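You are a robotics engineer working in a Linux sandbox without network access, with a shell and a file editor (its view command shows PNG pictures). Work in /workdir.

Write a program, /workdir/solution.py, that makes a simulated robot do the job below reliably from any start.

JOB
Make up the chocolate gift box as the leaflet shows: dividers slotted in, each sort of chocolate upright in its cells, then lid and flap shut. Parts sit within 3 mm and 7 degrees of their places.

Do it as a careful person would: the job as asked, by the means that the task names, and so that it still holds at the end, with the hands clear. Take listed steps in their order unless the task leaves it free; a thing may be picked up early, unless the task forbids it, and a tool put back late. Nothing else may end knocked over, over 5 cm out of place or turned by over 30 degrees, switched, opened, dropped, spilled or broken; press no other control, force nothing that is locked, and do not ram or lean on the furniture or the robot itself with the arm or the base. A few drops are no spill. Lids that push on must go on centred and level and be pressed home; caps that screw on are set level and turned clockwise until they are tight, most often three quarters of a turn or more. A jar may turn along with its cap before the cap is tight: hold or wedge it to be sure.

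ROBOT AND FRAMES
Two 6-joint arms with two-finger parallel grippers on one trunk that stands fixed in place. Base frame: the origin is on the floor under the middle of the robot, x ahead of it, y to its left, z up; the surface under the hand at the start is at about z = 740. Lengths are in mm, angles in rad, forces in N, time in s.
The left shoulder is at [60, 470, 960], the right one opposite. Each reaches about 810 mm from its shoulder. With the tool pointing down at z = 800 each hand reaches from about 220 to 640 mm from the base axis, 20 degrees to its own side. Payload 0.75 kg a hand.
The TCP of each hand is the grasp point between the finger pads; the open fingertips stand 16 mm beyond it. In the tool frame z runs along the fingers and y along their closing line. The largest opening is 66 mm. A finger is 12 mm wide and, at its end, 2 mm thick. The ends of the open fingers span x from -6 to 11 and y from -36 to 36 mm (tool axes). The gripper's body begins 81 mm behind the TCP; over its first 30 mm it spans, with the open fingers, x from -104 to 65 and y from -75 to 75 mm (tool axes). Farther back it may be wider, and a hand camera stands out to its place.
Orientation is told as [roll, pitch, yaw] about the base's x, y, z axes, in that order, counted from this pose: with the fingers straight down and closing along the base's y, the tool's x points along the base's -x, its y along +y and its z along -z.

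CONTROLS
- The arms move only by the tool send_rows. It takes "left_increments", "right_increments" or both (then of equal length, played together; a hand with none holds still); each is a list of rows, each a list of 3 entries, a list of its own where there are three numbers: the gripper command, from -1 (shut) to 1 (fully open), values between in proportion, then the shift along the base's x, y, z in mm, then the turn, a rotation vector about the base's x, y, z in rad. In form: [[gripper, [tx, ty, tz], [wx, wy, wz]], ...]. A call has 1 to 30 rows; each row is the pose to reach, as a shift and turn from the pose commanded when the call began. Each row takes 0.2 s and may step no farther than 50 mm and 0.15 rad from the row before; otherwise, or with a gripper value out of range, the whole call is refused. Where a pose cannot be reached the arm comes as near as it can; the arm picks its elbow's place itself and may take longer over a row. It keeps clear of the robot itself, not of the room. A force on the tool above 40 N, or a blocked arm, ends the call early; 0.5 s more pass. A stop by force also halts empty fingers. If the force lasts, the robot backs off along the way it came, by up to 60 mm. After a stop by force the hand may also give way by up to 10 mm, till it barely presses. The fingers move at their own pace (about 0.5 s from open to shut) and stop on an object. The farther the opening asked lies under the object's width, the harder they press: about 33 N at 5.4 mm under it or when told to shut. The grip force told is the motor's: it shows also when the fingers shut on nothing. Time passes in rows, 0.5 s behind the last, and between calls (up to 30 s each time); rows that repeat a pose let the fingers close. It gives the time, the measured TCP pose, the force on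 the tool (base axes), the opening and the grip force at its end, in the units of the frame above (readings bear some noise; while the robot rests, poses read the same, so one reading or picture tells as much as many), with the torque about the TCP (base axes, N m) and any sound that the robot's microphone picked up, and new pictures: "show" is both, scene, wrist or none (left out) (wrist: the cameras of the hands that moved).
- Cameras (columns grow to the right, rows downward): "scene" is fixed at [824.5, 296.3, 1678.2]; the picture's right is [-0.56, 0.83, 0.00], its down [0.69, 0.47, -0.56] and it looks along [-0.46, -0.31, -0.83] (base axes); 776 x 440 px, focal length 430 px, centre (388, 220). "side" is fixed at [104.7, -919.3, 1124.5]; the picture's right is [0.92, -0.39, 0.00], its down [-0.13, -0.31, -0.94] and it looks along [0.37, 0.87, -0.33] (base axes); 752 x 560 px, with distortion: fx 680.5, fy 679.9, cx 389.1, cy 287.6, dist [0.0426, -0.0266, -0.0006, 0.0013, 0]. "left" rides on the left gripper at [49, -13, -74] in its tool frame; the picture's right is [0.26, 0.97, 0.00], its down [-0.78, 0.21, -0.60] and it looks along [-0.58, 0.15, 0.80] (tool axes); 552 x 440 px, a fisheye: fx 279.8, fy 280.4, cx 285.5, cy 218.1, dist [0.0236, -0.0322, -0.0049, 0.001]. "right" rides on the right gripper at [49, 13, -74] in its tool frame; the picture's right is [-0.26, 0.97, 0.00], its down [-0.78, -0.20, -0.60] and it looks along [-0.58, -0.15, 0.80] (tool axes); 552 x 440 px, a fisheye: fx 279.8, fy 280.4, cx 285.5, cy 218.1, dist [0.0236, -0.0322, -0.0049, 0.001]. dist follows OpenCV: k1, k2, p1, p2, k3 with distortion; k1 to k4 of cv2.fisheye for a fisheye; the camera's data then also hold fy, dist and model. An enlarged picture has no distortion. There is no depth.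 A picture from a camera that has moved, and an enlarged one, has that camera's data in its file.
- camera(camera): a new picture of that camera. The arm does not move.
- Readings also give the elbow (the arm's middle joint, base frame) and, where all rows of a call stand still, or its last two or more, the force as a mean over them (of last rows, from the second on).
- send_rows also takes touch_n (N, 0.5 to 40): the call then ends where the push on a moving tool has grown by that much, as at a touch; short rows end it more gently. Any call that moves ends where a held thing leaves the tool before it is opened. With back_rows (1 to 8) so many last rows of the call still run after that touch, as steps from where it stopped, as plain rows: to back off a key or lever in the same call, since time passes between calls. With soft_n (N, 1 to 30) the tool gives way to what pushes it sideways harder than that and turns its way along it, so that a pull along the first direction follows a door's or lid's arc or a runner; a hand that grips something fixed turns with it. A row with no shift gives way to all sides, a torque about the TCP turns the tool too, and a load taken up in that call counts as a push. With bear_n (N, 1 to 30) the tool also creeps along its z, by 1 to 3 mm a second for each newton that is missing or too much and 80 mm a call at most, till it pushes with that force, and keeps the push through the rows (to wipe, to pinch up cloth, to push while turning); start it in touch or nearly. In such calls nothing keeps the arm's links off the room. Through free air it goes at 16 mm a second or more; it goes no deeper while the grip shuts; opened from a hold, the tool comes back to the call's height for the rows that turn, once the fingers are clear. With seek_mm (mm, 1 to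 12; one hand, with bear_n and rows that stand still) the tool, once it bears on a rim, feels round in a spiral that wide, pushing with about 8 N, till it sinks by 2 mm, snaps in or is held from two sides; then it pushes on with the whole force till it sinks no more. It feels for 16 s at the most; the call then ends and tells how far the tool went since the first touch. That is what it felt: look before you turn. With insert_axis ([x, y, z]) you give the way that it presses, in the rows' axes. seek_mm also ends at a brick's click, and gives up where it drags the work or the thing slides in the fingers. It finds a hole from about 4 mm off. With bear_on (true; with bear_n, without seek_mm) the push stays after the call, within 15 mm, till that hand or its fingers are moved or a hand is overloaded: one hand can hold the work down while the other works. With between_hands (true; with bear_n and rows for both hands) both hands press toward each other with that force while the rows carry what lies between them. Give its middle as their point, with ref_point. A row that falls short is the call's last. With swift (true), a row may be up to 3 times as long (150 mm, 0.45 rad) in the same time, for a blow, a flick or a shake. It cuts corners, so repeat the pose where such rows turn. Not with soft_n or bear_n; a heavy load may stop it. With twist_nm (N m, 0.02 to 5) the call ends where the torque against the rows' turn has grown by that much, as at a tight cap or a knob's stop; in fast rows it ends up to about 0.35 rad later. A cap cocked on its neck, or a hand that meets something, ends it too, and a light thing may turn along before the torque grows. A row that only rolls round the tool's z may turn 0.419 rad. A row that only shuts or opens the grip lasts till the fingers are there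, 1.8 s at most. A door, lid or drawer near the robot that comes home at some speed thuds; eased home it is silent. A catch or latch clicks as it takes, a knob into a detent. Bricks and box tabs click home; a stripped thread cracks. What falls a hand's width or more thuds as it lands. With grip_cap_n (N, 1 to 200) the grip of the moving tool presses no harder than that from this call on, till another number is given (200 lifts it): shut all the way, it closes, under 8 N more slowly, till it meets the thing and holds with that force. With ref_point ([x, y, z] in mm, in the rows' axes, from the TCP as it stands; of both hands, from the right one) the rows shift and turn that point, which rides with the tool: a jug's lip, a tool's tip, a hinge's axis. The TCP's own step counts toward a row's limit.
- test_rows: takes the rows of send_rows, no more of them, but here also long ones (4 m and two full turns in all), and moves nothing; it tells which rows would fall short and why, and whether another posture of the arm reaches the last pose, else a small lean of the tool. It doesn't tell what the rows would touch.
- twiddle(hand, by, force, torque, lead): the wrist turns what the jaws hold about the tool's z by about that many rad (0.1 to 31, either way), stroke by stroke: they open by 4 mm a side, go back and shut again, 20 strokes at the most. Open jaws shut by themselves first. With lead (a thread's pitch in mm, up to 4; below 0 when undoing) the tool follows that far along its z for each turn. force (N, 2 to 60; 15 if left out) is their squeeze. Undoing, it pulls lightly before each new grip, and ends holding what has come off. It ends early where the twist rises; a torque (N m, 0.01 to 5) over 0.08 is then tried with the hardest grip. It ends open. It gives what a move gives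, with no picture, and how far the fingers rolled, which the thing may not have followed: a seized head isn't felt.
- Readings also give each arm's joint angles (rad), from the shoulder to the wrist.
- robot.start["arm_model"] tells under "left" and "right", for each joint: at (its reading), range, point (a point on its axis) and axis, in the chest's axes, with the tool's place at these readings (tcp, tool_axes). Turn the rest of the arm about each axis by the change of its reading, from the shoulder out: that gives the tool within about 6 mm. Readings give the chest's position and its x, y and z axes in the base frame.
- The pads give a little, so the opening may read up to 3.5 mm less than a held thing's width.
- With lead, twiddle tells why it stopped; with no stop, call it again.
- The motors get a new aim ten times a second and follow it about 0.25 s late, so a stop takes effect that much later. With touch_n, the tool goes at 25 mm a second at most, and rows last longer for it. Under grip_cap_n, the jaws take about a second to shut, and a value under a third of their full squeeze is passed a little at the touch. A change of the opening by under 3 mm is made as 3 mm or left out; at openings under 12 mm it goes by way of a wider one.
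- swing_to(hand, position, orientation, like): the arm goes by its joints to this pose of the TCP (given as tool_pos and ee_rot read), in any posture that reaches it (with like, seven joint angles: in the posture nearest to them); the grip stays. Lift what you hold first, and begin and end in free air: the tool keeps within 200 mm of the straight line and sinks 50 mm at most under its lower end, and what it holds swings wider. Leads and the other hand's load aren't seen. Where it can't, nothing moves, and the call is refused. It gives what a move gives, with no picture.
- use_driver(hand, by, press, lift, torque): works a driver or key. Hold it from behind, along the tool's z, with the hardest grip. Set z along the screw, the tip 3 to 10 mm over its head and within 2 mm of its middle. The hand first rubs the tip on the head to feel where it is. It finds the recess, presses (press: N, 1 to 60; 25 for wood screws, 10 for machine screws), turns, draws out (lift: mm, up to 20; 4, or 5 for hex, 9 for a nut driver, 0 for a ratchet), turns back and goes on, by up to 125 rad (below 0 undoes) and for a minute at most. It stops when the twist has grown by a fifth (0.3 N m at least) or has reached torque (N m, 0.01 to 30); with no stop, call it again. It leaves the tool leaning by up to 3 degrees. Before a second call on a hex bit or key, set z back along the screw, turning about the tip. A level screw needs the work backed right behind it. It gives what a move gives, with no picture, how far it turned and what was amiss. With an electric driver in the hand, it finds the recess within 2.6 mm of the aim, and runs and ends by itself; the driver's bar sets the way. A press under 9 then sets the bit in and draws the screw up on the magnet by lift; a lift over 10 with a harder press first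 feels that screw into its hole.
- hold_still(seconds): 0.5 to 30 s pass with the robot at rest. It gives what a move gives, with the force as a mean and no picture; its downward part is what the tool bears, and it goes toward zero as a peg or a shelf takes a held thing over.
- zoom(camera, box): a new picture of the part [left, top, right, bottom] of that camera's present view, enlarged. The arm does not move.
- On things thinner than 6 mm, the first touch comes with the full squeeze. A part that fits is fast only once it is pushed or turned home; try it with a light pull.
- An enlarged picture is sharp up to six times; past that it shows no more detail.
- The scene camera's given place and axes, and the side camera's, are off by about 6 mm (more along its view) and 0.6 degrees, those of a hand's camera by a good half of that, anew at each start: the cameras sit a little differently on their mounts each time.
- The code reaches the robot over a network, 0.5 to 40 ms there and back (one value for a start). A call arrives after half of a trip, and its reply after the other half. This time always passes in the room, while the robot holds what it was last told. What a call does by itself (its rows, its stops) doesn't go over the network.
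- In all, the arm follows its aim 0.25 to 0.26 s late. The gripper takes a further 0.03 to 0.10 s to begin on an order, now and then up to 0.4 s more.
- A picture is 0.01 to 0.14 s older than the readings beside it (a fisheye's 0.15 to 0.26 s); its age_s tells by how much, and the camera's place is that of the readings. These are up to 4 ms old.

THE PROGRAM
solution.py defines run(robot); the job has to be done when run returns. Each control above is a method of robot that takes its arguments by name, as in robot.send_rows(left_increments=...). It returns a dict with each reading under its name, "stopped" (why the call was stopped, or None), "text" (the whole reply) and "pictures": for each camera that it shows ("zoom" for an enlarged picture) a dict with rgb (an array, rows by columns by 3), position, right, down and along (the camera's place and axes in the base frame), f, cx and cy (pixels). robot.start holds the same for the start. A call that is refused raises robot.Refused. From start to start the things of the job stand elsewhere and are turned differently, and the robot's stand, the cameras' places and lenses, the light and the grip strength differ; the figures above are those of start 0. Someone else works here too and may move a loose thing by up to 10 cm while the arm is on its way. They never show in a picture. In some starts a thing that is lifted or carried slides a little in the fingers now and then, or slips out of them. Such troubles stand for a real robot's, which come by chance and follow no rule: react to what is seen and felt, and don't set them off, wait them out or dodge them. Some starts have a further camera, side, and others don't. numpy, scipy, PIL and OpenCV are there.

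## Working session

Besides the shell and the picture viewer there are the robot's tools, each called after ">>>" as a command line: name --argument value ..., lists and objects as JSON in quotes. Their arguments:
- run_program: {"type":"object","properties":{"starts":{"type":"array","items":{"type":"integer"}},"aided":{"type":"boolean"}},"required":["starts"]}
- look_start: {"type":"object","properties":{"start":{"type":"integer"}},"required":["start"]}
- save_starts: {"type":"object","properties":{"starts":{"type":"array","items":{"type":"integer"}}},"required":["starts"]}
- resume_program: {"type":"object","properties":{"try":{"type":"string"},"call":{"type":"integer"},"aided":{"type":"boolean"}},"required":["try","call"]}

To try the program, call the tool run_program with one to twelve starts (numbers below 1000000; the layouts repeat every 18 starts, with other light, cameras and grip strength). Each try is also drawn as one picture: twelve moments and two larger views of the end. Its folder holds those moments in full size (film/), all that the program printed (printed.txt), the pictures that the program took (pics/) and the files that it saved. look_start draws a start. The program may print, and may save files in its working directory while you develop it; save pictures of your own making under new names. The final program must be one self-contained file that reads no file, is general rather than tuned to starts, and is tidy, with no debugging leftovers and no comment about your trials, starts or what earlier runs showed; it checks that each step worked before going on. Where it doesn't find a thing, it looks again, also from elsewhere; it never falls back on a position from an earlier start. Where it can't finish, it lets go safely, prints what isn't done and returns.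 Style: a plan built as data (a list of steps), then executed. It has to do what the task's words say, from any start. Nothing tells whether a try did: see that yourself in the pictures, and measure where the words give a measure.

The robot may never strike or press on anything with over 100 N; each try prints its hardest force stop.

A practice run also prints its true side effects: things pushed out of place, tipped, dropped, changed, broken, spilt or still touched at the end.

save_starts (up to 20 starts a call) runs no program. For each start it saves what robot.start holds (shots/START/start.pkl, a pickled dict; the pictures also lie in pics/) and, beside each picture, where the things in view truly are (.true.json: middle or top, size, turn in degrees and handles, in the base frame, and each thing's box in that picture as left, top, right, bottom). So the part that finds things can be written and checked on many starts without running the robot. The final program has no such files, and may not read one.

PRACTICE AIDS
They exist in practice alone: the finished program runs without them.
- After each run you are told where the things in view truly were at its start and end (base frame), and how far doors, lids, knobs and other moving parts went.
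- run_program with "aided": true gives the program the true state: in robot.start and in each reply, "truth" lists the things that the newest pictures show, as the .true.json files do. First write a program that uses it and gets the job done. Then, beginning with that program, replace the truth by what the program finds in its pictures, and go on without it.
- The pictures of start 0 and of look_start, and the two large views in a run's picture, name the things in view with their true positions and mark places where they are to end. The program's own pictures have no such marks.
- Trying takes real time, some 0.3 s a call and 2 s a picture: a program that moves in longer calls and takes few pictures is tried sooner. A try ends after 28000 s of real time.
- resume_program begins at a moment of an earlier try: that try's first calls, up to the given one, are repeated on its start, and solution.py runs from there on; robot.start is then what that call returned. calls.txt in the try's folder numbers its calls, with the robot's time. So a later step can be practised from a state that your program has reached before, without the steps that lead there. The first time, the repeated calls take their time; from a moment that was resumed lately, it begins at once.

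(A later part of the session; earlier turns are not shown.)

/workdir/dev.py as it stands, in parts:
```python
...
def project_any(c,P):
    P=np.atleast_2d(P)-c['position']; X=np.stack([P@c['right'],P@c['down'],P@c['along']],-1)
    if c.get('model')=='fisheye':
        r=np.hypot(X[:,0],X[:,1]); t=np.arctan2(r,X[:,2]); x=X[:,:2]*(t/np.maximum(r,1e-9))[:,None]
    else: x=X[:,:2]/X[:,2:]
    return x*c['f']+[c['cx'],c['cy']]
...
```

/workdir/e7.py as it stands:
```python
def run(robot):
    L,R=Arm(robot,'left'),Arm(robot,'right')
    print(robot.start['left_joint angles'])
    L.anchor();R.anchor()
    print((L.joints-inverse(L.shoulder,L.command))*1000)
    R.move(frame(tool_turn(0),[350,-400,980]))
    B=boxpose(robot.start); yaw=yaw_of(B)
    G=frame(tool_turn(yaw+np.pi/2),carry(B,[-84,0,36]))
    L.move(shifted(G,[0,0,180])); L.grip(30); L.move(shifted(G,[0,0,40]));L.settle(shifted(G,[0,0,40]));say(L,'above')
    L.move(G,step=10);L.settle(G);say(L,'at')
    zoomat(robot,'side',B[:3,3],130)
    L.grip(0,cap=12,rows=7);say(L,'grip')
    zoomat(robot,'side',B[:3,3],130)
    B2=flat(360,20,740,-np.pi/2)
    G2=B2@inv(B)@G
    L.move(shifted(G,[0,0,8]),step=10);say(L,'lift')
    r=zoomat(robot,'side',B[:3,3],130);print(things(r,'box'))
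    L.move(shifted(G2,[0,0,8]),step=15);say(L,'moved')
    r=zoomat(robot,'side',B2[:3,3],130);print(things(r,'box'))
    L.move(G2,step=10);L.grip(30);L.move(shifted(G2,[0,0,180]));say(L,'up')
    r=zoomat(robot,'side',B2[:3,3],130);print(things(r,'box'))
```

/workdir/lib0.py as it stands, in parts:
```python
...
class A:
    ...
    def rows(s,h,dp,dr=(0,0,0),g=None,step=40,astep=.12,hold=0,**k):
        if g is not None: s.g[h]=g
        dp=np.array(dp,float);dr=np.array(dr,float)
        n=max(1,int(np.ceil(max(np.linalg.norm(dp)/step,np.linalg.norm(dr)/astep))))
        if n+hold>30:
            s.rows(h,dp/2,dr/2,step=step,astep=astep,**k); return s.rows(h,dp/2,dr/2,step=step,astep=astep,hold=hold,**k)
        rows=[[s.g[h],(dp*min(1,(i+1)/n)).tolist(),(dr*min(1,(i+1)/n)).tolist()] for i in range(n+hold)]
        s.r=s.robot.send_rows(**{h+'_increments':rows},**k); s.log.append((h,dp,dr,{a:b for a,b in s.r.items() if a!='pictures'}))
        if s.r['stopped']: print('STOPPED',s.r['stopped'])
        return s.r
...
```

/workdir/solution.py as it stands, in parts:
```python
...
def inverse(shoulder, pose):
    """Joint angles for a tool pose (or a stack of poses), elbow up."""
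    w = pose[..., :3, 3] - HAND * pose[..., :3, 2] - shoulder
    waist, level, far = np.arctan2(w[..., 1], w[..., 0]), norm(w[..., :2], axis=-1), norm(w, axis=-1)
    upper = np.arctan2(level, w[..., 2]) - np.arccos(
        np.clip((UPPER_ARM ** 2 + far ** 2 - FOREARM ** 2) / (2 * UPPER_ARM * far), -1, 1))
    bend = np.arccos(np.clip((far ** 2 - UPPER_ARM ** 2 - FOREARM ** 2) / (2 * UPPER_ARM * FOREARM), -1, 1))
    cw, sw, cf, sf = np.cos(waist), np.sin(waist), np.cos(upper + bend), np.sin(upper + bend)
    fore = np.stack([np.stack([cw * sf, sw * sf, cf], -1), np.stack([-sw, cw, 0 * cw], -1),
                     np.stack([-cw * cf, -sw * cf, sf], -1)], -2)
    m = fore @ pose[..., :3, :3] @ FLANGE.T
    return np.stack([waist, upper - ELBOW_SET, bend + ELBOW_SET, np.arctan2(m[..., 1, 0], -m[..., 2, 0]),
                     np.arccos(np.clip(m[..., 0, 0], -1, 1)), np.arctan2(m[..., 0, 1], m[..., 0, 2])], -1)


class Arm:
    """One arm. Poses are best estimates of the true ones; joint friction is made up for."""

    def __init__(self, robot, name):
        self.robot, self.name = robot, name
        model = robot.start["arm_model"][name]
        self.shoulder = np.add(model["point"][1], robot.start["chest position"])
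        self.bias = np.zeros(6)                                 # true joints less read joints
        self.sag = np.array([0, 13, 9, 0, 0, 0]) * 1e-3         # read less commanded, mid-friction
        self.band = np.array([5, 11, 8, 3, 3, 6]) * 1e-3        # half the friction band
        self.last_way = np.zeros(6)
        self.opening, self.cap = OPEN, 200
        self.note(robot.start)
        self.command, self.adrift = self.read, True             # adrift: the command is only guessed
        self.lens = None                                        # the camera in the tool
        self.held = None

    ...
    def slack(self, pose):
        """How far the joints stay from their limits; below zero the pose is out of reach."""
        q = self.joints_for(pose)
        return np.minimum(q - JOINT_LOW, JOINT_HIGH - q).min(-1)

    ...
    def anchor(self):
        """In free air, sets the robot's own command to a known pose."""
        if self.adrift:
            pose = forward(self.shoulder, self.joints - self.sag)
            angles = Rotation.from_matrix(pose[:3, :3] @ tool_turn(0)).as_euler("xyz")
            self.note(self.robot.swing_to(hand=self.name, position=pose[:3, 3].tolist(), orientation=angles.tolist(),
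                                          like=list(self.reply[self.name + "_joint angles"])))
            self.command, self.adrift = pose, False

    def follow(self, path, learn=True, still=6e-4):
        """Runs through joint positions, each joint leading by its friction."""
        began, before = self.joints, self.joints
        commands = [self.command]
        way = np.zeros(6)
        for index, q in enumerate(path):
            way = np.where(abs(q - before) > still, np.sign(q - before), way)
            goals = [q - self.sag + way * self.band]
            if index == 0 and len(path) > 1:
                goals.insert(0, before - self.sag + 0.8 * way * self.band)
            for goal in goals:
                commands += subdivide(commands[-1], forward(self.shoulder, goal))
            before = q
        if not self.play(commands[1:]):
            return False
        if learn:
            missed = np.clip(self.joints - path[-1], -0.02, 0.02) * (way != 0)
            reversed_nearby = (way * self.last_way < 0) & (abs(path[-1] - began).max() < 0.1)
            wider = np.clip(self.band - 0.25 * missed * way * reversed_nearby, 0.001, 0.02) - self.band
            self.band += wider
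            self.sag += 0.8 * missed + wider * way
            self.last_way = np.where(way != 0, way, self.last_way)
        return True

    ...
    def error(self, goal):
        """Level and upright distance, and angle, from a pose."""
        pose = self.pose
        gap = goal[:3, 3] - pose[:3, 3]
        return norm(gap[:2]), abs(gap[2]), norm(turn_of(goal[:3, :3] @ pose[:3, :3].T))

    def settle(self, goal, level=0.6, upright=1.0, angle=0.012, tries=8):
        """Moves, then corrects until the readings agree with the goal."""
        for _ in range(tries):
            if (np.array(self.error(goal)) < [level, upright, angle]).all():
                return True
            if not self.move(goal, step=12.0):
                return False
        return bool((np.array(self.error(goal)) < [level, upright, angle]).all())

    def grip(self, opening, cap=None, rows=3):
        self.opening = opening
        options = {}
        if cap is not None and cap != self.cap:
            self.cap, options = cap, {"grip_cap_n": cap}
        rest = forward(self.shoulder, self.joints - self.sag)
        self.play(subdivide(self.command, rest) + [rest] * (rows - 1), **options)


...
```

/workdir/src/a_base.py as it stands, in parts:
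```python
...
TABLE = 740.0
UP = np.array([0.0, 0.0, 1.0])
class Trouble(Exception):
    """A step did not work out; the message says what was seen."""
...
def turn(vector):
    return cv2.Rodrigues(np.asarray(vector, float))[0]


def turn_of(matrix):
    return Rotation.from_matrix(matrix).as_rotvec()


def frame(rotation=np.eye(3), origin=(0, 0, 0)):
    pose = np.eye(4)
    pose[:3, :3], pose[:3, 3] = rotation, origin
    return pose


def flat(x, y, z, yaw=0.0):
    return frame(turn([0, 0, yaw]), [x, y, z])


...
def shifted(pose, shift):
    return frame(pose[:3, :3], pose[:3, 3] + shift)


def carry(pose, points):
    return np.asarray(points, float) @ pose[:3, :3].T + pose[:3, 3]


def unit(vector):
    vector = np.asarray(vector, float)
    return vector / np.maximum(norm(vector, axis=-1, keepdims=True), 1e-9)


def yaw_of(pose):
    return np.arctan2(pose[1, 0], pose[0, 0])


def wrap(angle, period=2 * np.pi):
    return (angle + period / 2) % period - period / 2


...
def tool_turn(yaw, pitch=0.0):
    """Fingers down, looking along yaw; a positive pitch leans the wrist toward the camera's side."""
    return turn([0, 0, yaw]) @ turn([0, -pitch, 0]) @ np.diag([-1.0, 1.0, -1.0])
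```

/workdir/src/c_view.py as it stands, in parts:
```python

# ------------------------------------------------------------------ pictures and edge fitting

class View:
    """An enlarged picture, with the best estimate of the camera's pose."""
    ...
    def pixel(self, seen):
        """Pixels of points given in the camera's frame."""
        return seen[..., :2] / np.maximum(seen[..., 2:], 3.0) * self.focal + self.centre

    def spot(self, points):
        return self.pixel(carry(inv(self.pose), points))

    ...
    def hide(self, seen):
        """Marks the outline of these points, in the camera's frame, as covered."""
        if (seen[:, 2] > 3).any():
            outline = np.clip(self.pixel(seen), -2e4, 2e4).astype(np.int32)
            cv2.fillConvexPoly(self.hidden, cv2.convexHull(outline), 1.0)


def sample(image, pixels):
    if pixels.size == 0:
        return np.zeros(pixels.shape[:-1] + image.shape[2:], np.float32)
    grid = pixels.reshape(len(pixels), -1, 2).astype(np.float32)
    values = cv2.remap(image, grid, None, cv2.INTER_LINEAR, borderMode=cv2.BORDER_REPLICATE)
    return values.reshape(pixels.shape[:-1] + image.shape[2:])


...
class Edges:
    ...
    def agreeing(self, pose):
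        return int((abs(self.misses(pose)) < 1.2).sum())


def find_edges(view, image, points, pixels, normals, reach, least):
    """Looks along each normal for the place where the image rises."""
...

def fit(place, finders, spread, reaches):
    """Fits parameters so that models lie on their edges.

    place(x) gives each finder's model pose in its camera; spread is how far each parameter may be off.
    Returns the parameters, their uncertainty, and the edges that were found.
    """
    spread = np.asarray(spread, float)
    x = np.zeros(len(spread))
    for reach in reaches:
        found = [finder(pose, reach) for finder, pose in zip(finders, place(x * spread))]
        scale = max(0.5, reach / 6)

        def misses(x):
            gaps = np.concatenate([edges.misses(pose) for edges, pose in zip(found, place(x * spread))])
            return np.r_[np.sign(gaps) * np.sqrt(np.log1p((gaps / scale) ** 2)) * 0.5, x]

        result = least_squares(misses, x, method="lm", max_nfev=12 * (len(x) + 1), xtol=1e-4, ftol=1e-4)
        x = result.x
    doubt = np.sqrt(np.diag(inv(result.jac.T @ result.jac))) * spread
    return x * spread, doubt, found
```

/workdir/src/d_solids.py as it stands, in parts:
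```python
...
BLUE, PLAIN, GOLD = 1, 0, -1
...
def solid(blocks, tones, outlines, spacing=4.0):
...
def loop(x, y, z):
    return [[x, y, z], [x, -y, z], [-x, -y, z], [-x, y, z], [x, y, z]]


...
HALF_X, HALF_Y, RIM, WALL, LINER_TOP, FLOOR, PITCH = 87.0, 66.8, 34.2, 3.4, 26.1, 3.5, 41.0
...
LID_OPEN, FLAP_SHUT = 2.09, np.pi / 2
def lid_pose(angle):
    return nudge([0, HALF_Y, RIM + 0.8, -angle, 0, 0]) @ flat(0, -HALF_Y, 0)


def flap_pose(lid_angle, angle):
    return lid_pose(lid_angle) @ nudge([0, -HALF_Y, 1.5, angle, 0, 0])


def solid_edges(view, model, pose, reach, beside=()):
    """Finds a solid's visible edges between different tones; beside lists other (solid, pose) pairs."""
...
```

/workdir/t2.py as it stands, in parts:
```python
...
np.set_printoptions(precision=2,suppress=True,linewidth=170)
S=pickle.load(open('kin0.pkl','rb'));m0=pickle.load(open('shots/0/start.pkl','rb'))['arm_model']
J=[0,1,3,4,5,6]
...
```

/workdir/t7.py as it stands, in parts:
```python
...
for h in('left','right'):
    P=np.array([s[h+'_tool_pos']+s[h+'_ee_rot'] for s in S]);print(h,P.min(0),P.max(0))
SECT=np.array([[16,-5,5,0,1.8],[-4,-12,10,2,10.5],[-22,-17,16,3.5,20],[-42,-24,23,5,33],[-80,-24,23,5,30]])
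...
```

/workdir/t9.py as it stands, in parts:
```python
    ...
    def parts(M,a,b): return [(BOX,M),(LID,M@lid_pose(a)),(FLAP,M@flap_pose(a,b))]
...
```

View /workdir/v/a.png

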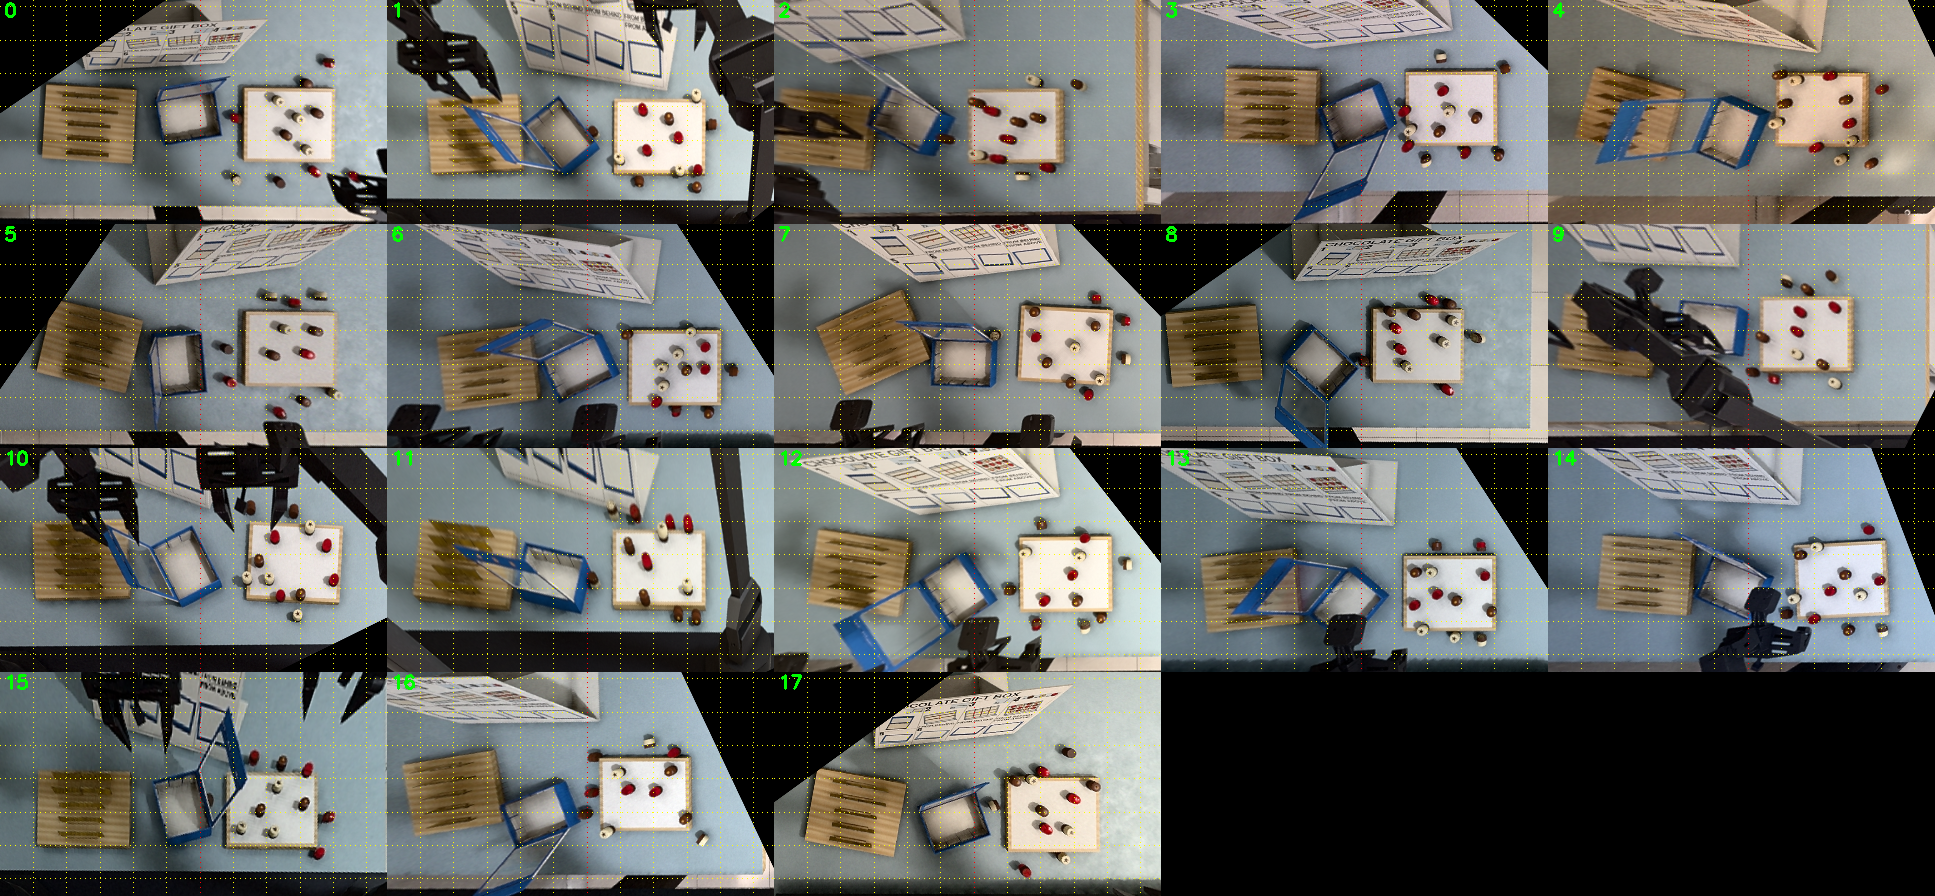

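```bash
cd /workdir
python3 - <<'E'
s=open('/workdir/src/a_base.py').read()
s=s.replace('''def frame(rotation=np.eye(3), origin=(0, 0, 0)):
    pose = np.eye(4)
    pose[:3, :3], pose[:3, 3] = rotation, origin
    return pose
''','''def frame(rotation=np.eye(3), origin=(0, 0, 0)):
    pose = np.zeros(rotation.shape[:-2] + (4, 4))
    pose[..., :3, :3], pose[..., :3, 3], pose[..., 3, 3] = rotation, origin, 1
    return pose
''')
s=s.replace('''    return frame(pose[:3, :3], pose[:3, 3] + shift)
''','''    return frame(pose[..., :3, :3], pose[..., :3, 3] + shift)
''')
s=s.replace('''    return np.asarray(points, float) @ pose[:3, :3].T + pose[:3, 3]
''','''    """Points moved by a pose, or by each of a stack of poses."""
    origin = pose[:3, 3] if pose.ndim == 2 else pose[:, None, :3, 3]
    return np.asarray(points, float) @ pose[..., :3, :3].swapaxes(-1, -2) + origin
''')
s=s.replace('''def wrap(angle''','''def levelled(pose, height=TABLE):
    return flat(pose[0, 3], pose[1, 3], height, yaw_of(pose))


def wrap(angle''')
open('/workdir/src/a_base.py','w').write(s)
E
cat > src/b_arm.py <<'E'


# ------------------------------------------------------------------ arms

UPPER_ARM, FOREARM, HAND, ELBOW_SET = 305.9, 299.6, 199.6, 0.1974
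FLANGE = np.array([[0.0, 0, 1], [0, 1, 0], [-1, 0, 0]])
JOINT_LOW = np.array([-1.9, -1.0, 0.62, -1.9, 0.25, -2.95])
JOINT_HIGH = np.array([1.9, 1.19, 2.75, 1.9, 2.12, 2.95])
OPEN = 66.0


def about(axis, angles):
    """Rotations about the x, y or z axis."""
    matrix = np.zeros(np.shape(angles) + (3, 3))
    a, b = (axis + 1) % 3, (axis + 2) % 3
    matrix[..., axis, axis] = 1
    matrix[..., a, a] = matrix[..., b, b] = np.cos(angles)
    matrix[..., b, a], matrix[..., a, b] = np.sin(angles), -np.sin(angles)
    return matrix


def forward(shoulder, joints):
    """The tool pose for six joint angles (or for a stack of them)."""
    q = np.moveaxis(joints, -1, 0)
    upper, fore = about(2, q[0]) @ about(1, q[1] + ELBOW_SET), about(2, q[0]) @ about(1, q[1] + q[2] - np.pi / 2)
    rotation = fore @ about(0, q[3]) @ about(1, q[4]) @ about(0, q[5]) @ FLANGE
    return frame(rotation, shoulder + UPPER_ARM * upper[..., 2] + FOREARM * fore[..., 0] + HAND * rotation[..., 2])


def inverse(shoulder, pose):
    """Joint angles for a tool pose (or a stack of poses), elbow up."""
    w = pose[..., :3, 3] - HAND * pose[..., :3, 2] - shoulder
    waist, level, far = np.arctan2(w[..., 1], w[..., 0]), norm(w[..., :2], axis=-1), norm(w, axis=-1)
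    upper = np.arctan2(level, w[..., 2]) - np.arccos(
        np.clip((UPPER_ARM ** 2 + far ** 2 - FOREARM ** 2) / (2 * UPPER_ARM * far), -1, 1))
    bend = np.arccos(np.clip((far ** 2 - UPPER_ARM ** 2 - FOREARM ** 2) / (2 * UPPER_ARM * FOREARM), -1, 1))
    fore = about(2, waist) @ about(1, upper + bend - np.pi / 2)
    m = fore.swapaxes(-1, -2) @ pose[..., :3, :3] @ FLANGE.T
    return np.stack([waist, upper - ELBOW_SET, bend + ELBOW_SET, np.arctan2(m[..., 1, 0], -m[..., 2, 0]),
                     np.arccos(np.clip(m[..., 0, 0], -1, 1)), np.arctan2(m[..., 0, 1], m[..., 0, 2])], -1)


def subdivide(start, goal, step=49.0, angle=0.148):
    """Poses along the straight way from start to goal, in steps that a row allows."""
    shift, swing = goal[:3, 3] - start[:3, 3], turn_of(goal[:3, :3] @ start[:3, :3].T)
    count = int(np.ceil(max(norm(shift) / step, norm(swing) / angle, 1e-3)))
    return [frame(turn(swing * k / count) @ start[:3, :3], start[:3, 3] + shift * k / count)
            for k in range(1, count + 1)]


class Arm:
    """One arm. Poses are best estimates of the true ones; joint friction is made up for."""

    def __init__(self, robot, name):
        self.robot, self.name = robot, name
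        self.side = 1 if name == "left" else -1
        self.shoulder = np.add(robot.start["arm_model"][name]["point"][1], robot.start["chest position"])
        self.bias = np.zeros(6)                                 # true joints less read joints
        self.sag = np.array([0, 13, 9, 0, 0, 0]) * 1e-3         # read less commanded, mid-friction
        self.band = np.array([5, 11, 8, 3, 3, 6]) * 1e-3        # half the friction band
        self.last_way = np.zeros(6)
        self.opening, self.cap, self.clicked = OPEN, 200, False
        self.note(robot.start)
        self.command, self.adrift = self.read, True             # adrift: the command is only guessed

    def note(self, reply):
        rotation = Rotation.from_euler("xyz", reply[self.name + "_ee_rot"]).as_matrix() @ tool_turn(0)
        self.read = frame(rotation, reply[self.name + "_tool_pos"])
        self.joints = inverse(self.shoulder, self.read)
        self.width = reply[self.name + "_width"]
        self.clicked |= "click" in reply.get("text", "")
        self.reply = reply

    @property
    def pose(self):
        return self.pose_at(self.joints)

    def pose_at(self, joints):
        return forward(self.shoulder, joints + self.bias)

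    def joints_for(self, pose):
        return inverse(self.shoulder, pose) - self.bias

    def slack(self, pose):
        """How far the joints stay from their limits; below zero the pose is out of reach."""
        q = self.joints_for(pose)
        return np.minimum(q - JOINT_LOW, JOINT_HIGH - q).min(-1)

    def play(self, commands, **options):
        """Sends commanded poses as rows."""
        grip = float(np.clip(2 * self.opening / OPEN - 1, -1, 1))
        while commands:
            rows = []
            for pose in commands[:30]:
                swing = turn_of(pose[:3, :3] @ self.command[:3, :3].T)
                if rows and (norm(swing) > 2.6 or norm(swing - rows[-1][2]) > 0.1495):
                    break
                rows.append([grip, (pose[:3, 3] - self.command[:3, 3]).tolist(), swing.tolist()])
            self.note(self.robot.send_rows(**{self.name + "_increments": rows}, **options))
            if self.reply["stopped"] or "out of reach" in self.reply["text"]:
                self.command, self.adrift = forward(self.shoulder, self.joints - self.sag), True
                self.last_way[:] = 0
                raise Trouble(f"the {self.name} arm stopped: {self.reply['stopped'] or 'out of reach'}")
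            self.command, commands = commands[len(rows) - 1], commands[len(rows):]

    def anchor(self):
        """In free air, sets the robot's own command to a known pose."""
        pose = forward(self.shoulder, self.joints - self.sag)
        angles = Rotation.from_matrix(pose[:3, :3] @ tool_turn(0)).as_euler("xyz")
        self.note(self.robot.swing_to(hand=self.name, position=pose[:3, 3].tolist(), orientation=angles.tolist(),
                                      like=list(self.reply[self.name + "_joint angles"])))
        self.command, self.adrift = pose, False

    def follow(self, path, learn=True, still=6e-4):
        """Runs through joint positions, each joint leading by its friction."""
        began, before = self.joints, self.joints
        commands = [self.command]
        way = np.zeros(6)
        for index, q in enumerate(path):
            way = np.where(abs(q - before) > still, np.sign(q - before), way)
            goals = [q - self.sag + way * self.band]
            if index == 0 and len(path) > 1:
                goals.insert(0, before - self.sag + 0.8 * way * self.band)
            for goal in goals:
                commands += subdivide(commands[-1], forward(self.shoulder, goal))
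            before = q
        self.play(commands[1:])
        if learn:
            missed = np.clip(self.joints - path[-1], -0.02, 0.02) * (way != 0)
            reversed_nearby = (way * self.last_way < 0) & (abs(path[-1] - began).max() < 0.1)
            wider = np.clip(self.band - 0.25 * missed * way * reversed_nearby, 0.001, 0.02) - self.band
            self.band += wider
            self.sag += 0.8 * missed + wider * way
        self.last_way = np.where(way != 0, way, self.last_way)

    def move(self, *goals, step=12.0, learn=True):
        """Goes along straight ways through the goals."""
        poses = [self.pose]
        for goal in goals:
            poses += subdivide(poses[-1], goal, step, step / 200)
        path = self.joints_for(np.array(poses[1:]))
        if (path < JOINT_LOW - 0.09).any() or (path > JOINT_HIGH + [0, 0.03, 0, 0, 0.07, 0.09]).any():
            raise Trouble(f"the {self.name} arm can't reach there")
        self.follow(path, learn)

    def error(self, goal):
        """Level and upright distance, and angle, from a pose."""
        pose = self.pose
        gap = goal[:3, 3] - pose[:3, 3]
        return np.array([norm(gap[:2]), abs(gap[2]), norm(turn_of(goal[:3, :3] @ pose[:3, :3].T))])

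    def settle(self, goal, level=0.6, upright=1.0, angle=0.012, tries=8):
        """Moves, then corrects until the readings agree with the goal."""
        for _ in range(tries):
            if (self.error(goal) < [level, upright, angle]).all():
                break
            self.move(goal)

    def grip(self, opening, cap=None, rows=3):
        self.opening = opening
        options = {}
        if cap is not None and cap != self.cap:
            self.cap, options = cap, {"grip_cap_n": cap}
        rest = forward(self.shoulder, self.joints - self.sag)
        self.play(subdivide(self.command, rest) + [rest] * (rows - 1), **options)
E
cat >> src/d_solids.py <<'E'


def divider_solid(half, notches, notches_up):
    """A divider, with its origin in the middle of its lower edge and x along it."""
    mouth, back = (DIVIDER_HIGH, 0.0) if notches_up else (0.0, DIVIDER_HIGH)
    middle = DIVIDER_HIGH / 2
    ends = [-half] + [x + side * 1.7 for x in notches for side in (-1, 1)] + [half]
    teeth = list(zip(ends[::2], ends[1::2]))
    blocks = [np.sort([[a, -1.5, z], [b, 1.5, middle]], 0)
              for a, b, z in [(-half, half, back)] + [(a, b, mouth) for a, b in teeth]]
    profile = [(x, z) for a, b in teeth for x, z in ((a, middle), (a, mouth), (b, mouth), (b, middle))]
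    profile = [(-half, back)] + profile[1:-1] + [(half, back), (-half, back)]
    return solid(blocks, [(PLAIN, GOLD, PLAIN)] * len(blocks),
                 [[[x, y, z] for x, z in profile] for y in (-1.5, 1.5)], 3.5)


DIVIDER_HIGH = 22.0
DIVIDER_HALF = {"long": 83.5, "short": 63.0}
DIVIDERS = {"long": divider_solid(DIVIDER_HALF["long"], (-PITCH, 0, PITCH), True),
            "short": divider_solid(DIVIDER_HALF["short"], (-PITCH / 2, PITCH / 2), False)}
SLOTS = ([("long", flat(0, y * PITCH, FLOOR)) for y in (0.5, -0.5)]
         + [("short", flat(x * PITCH, 0, FLOOR, np.pi / 2)) for x in (1, 0, -1)])


def all_edges(view, parts, reach):
    """Edges of each (solid, pose) pair, where the others don't cover it."""
    return [solid_edges(view, model, pose, reach, parts[:k] + parts[k + 1:]) for k, (model, pose) in enumerate(parts)]


def share_agreeing(found, poses):
    return sum(edges.agreeing(pose) for edges, pose in zip(found, poses)) / max(sum(e.expected for e in found), 40)


def box_guesses(view, around, within):
    """The likeliest poses of the open box, from the picture's blue parts."""
    blue = ((view.tone > 0.33) & (view.hidden == 0)).astype(np.uint8)
    scale = view.focal / max(view.pose[2, 3] - TABLE, 150)
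    near = np.exp(-0.5 * (cv2.distanceTransform(1 - blue, cv2.DIST_L2, 3) / (7 * scale)) ** 2)
    likely = np.where(view.hidden > 0, 0.35, near).astype(np.float32)
    likely[[0, -1]] = likely[:, [0, -1]] = 0.25
    unlikely = cv2.GaussianBlur(blue.astype(np.float32), (0, 0), 3 * scale)
    rim = solid([], [], [loop(HALF_X - 2, HALF_Y - 2, RIM - 3)], 20).points
    flap = [[x, -16, 0] for x in range(-75, 76, 25)]
    painted = np.vstack([rim, carry(lid_pose(LID_OPEN), rim * [1, 1, 0]), carry(flap_pose(LID_OPEN, 0), flap)])
    middle = np.array([[x, y, 0] for x in (-50, -17, 17, 50) for y in (-30, 0, 30)])
    bare = np.vstack([middle + 25 * UP, carry(lid_pose(LID_OPEN), middle),
                      solid([], [], [loop(HALF_X + 22, HALF_Y + 22, 15)[:4]], 45).points])
    steps = np.arange(-within, within + 1, 9.0)
    places = np.array([[around[0] + x, around[1] + y, TABLE] for x, y in product(steps, steps)])
    best = []
    for yaw in np.radians(np.arange(0, 360, 6)):
        score = sum(weight * sample(image, view.spot(places[:, None] + points @ about(2, yaw).T)).mean(1)
                    for weight, image, points in ((1, likely, painted), (-0.8, unlikely, bare)))
        best.append((score.max(), flat(*places[score.argmax()], yaw)))
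    scores = np.array([score for score, _ in best])
    peaks = np.flatnonzero(scores >= ndimage.maximum_filter1d(scores, 7, mode="wrap"))
    return [best[k][1] for k in sorted(peaks, key=lambda k: -scores[k])[:3]]
E
python3 - <<'E'
s=open('/workdir/src/c_view.py').read()
a=s.index('def fit(')
s=s[:a]+'''def fit(place, find, spread, reaches):
    """Fits parameters so that models lie on their edges.

    place(x) gives the models' poses in their cameras, and find(poses, reach) their edges; spread is
    how far each parameter may be off. Returns the parameters, their uncertainty and the edges.
    """
    spread = np.asarray(spread, float)
    x = np.zeros(len(spread))
    for reach in reaches:
        found = find(place(x * spread), reach)
        scale = max(0.5, reach / 5)

        def misses(x):
            return np.concatenate([edges.misses(pose) for edges, pose in zip(found, place(x * spread))]) / scale

        gaps = misses(x)
        slopes = np.stack([(misses(x + 1e-3 * way) - gaps) / 1e-3 for way in np.eye(len(x))], 1)
        step = np.zeros(len(x))
        for stage in (3, 2, 1, 1, 1, 1):
            weights = 0.3 / (1 + ((gaps + slopes @ step) / stage) ** 2)
            certainty = slopes.T @ (slopes * weights[:, None]) + np.eye(len(x))
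            step = -np.linalg.solve(certainty, slopes.T @ (gaps * weights) + x)
        x += step
    return x * spread, np.sqrt(np.diag(inv(certainty))) * spread, found


def narrowing(reach):
    """Search reaches in pixels, from wide to fine."""
    reaches = [3.0, 2.5]
    while reaches[0] < reach:
        reaches.insert(0, min(reaches[0] * 1.7, reach))
    return reaches[:1] + reaches
'''
open('/workdir/src/c_view.py','w').write(s)
E
cat > src/f_hand.py <<'E'


# ------------------------------------------------------------------ hands

TIP = 16.0
# A finger's cross sections: z, then its span along x, then its span outward from the opening.
FINGER = np.array([[TIP, -5, 5, 0, 1.7], [-4, -12.1, 8.7, 2, 11.3], [-22, -17, 15, 3.5, 20],
                   [-42, -23, 21, 5, 32], [-80, -23, 21, 5, 30]])
# The rest of the gripper as balls (centre, radius): rail, camera, rear block, housing.
BODY = np.array([[x, y, -96, 16] for x in (-10, 10) for y in range(-62, 63, 31)]
                + [[58, -13, -86, 20], [58, 13, -86, 20], [35, 0, -105, 22], [-48, 0, -112, 22]]
                + [[x, y, z, 18] for x, z in ((-82, -112), (-108, -128), (-92, -145)) for y in (-9, 9)]
                + [[0, 0, z, 42] for z in (-140, -175, -210)], float)
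BODY_BLOCKS = np.array([[[-24, -75, -115], [24, 75, -80]], [[20, -28, -115], [76, 28, -70]],
                        [[-126, -26, -160], [-30, 26, -95]], [[-42, -42, -260], [42, 42, -115]]], float)
CLEAR_VIEW = unit([-0.12, 0, 1])        # the middle of what the camera sees past the fingers


def finger_corners(side, opening, sections):
    return np.array([[x, side * (opening / 2 + y), z] for z, x0, x1, y0, y1 in sections
                     for x in (x0, x1) for y in (y0, y1)])


def block_corners(block):
    return np.array(list(product(*block.T)))


def finger_balls(opening):
    balls = []
    for side, z in product((-1, 1), (16, 13, 10, 6, 2, -4, -12, -22, -36, -52)):
        x0, x1, y0, y1 = (np.interp(-z, -FINGER[:, 0], column) for column in FINGER.T[1:])
        radius = (y1 - y0) / 2
        balls += [[x, side * (opening / 2 + y0 + radius), z, radius]
                  for x in np.linspace(x0 + 0.7 * radius, x1 - 0.7 * radius, 3)]
    return np.array(balls)


def camera_pose(picture):
    u, _, v = np.linalg.svd(np.stack([picture[axis] for axis in ("right", "down", "along")], 1))
    return frame(u @ v, picture["position"])


class Hand(Arm):
    """An arm with its gripper and camera."""

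    def __init__(self, robot, name):
        super().__init__(robot, name)
        picture = robot.start["pictures"][name]
        self.lens = inv(self.read) @ camera_pose(picture)           # the camera in the tool
        self.fisheye = picture["f"], np.array([picture["cx"], picture["cy"]]), picture["rgb"].shape[1::-1]
        self.load = np.zeros((0, 4))                                # what it holds, as balls in the tool

    def balls(self, opening=None):
        return np.vstack([finger_balls(self.width if opening is None else opening), BODY, self.load])

    def shapes(self):
        """The gripper as convex pieces, in the tool's frame."""
        return ([finger_corners(side, self.width, FINGER[k:k + 2]) for side in (-1, 1) for k in range(len(FINGER) - 1)]
                + [block_corners(block) for block in BODY_BLOCKS])

    def look(self, points):
        """An enlarged picture that holds as much of these points as the camera sees."""
        seen = carry(inv(self.pose @ self.lens), points)
        window = np.clip(seen[:, :2] / np.maximum(seen[:, 2:], 1), [-1.05, -1.3], [1.05, 0.75])
        corners = np.array(list(product(*np.transpose([window.min(0) - 0.03, window.max(0) + 0.03]))))
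        focal, centre, size = self.fisheye
        far = np.maximum(norm(corners, axis=1, keepdims=True), 1e-6)
        corners = (corners / far * np.arctan(far) * focal + centre).reshape(2, 2, 2)
        low, high = [corners[0, :, 0].max(), corners[:, 0, 1].max()], [corners[1, :, 0].min(), corners[:, 1, 1].min()]
        half = np.maximum(np.subtract(high, low) / 2, 30)
        middle = np.clip(np.add(low, high) / 2, half, size - half)
        self.note(self.robot.zoom(camera=self.name, box=np.r_[middle - half, middle + half].round().tolist()))
        view = View(self.reply["pictures"]["zoom"], self.pose @ self.lens)
        for shape in self.shapes()[:9]:
            view.hide(carry(inv(self.lens), shape))
        view.hidden = cv2.dilate(view.hidden, np.ones((5, 5), np.uint8))
        return view

    def find_lens(self):
        """Measures where the camera sits, from the outline of the open fingertips."""
        view = self.look(carry(self.pose, [[x, y, 10] for x in (-25, 25) for y in (-60, 60)]))

        def find(poses, reach):
            points, normals = [], []
            for side in (-1, 1):
                corners = finger_corners(side, self.width, FINGER[:2])
                pixels = view.pixel(carry(poses[0], corners))
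                hull = cv2.convexHull(pixels.astype(np.float32), returnPoints=False)[:, 0]
                for a, b in zip(hull, np.roll(hull, -1)):
                    normal = unit((pixels[b] - pixels[a])[::-1] * [1, -1])
                    count = int(norm(pixels[b] - pixels[a]) / 3) * (min(a, b) < 4)
                    points += [corners[a] + (corners[b] - corners[a]) * (k + 0.5) / count for k in range(count)]
                    normals += [normal * np.sign(normal @ (pixels[a] - pixels.mean(0)))] * count
            points = np.array(points)
            return [find_edges(view, view.light, points, view.pixel(carry(poses[0], points)), np.array(normals),
                               reach, 0.06)]

        def place(x):
            return [inv(shifted(self.lens, x))]

        shift, _, found = fit(place, find, [5, 5, 5], [40, 30] + narrowing(25))
        if share_agreeing(found, place(shift)) < 0.6:
            raise Trouble(f"the {self.name} fingertips don't stand out in the picture")
        self.lens = shifted(self.lens, shift)
E
```

```text
(no output)
```

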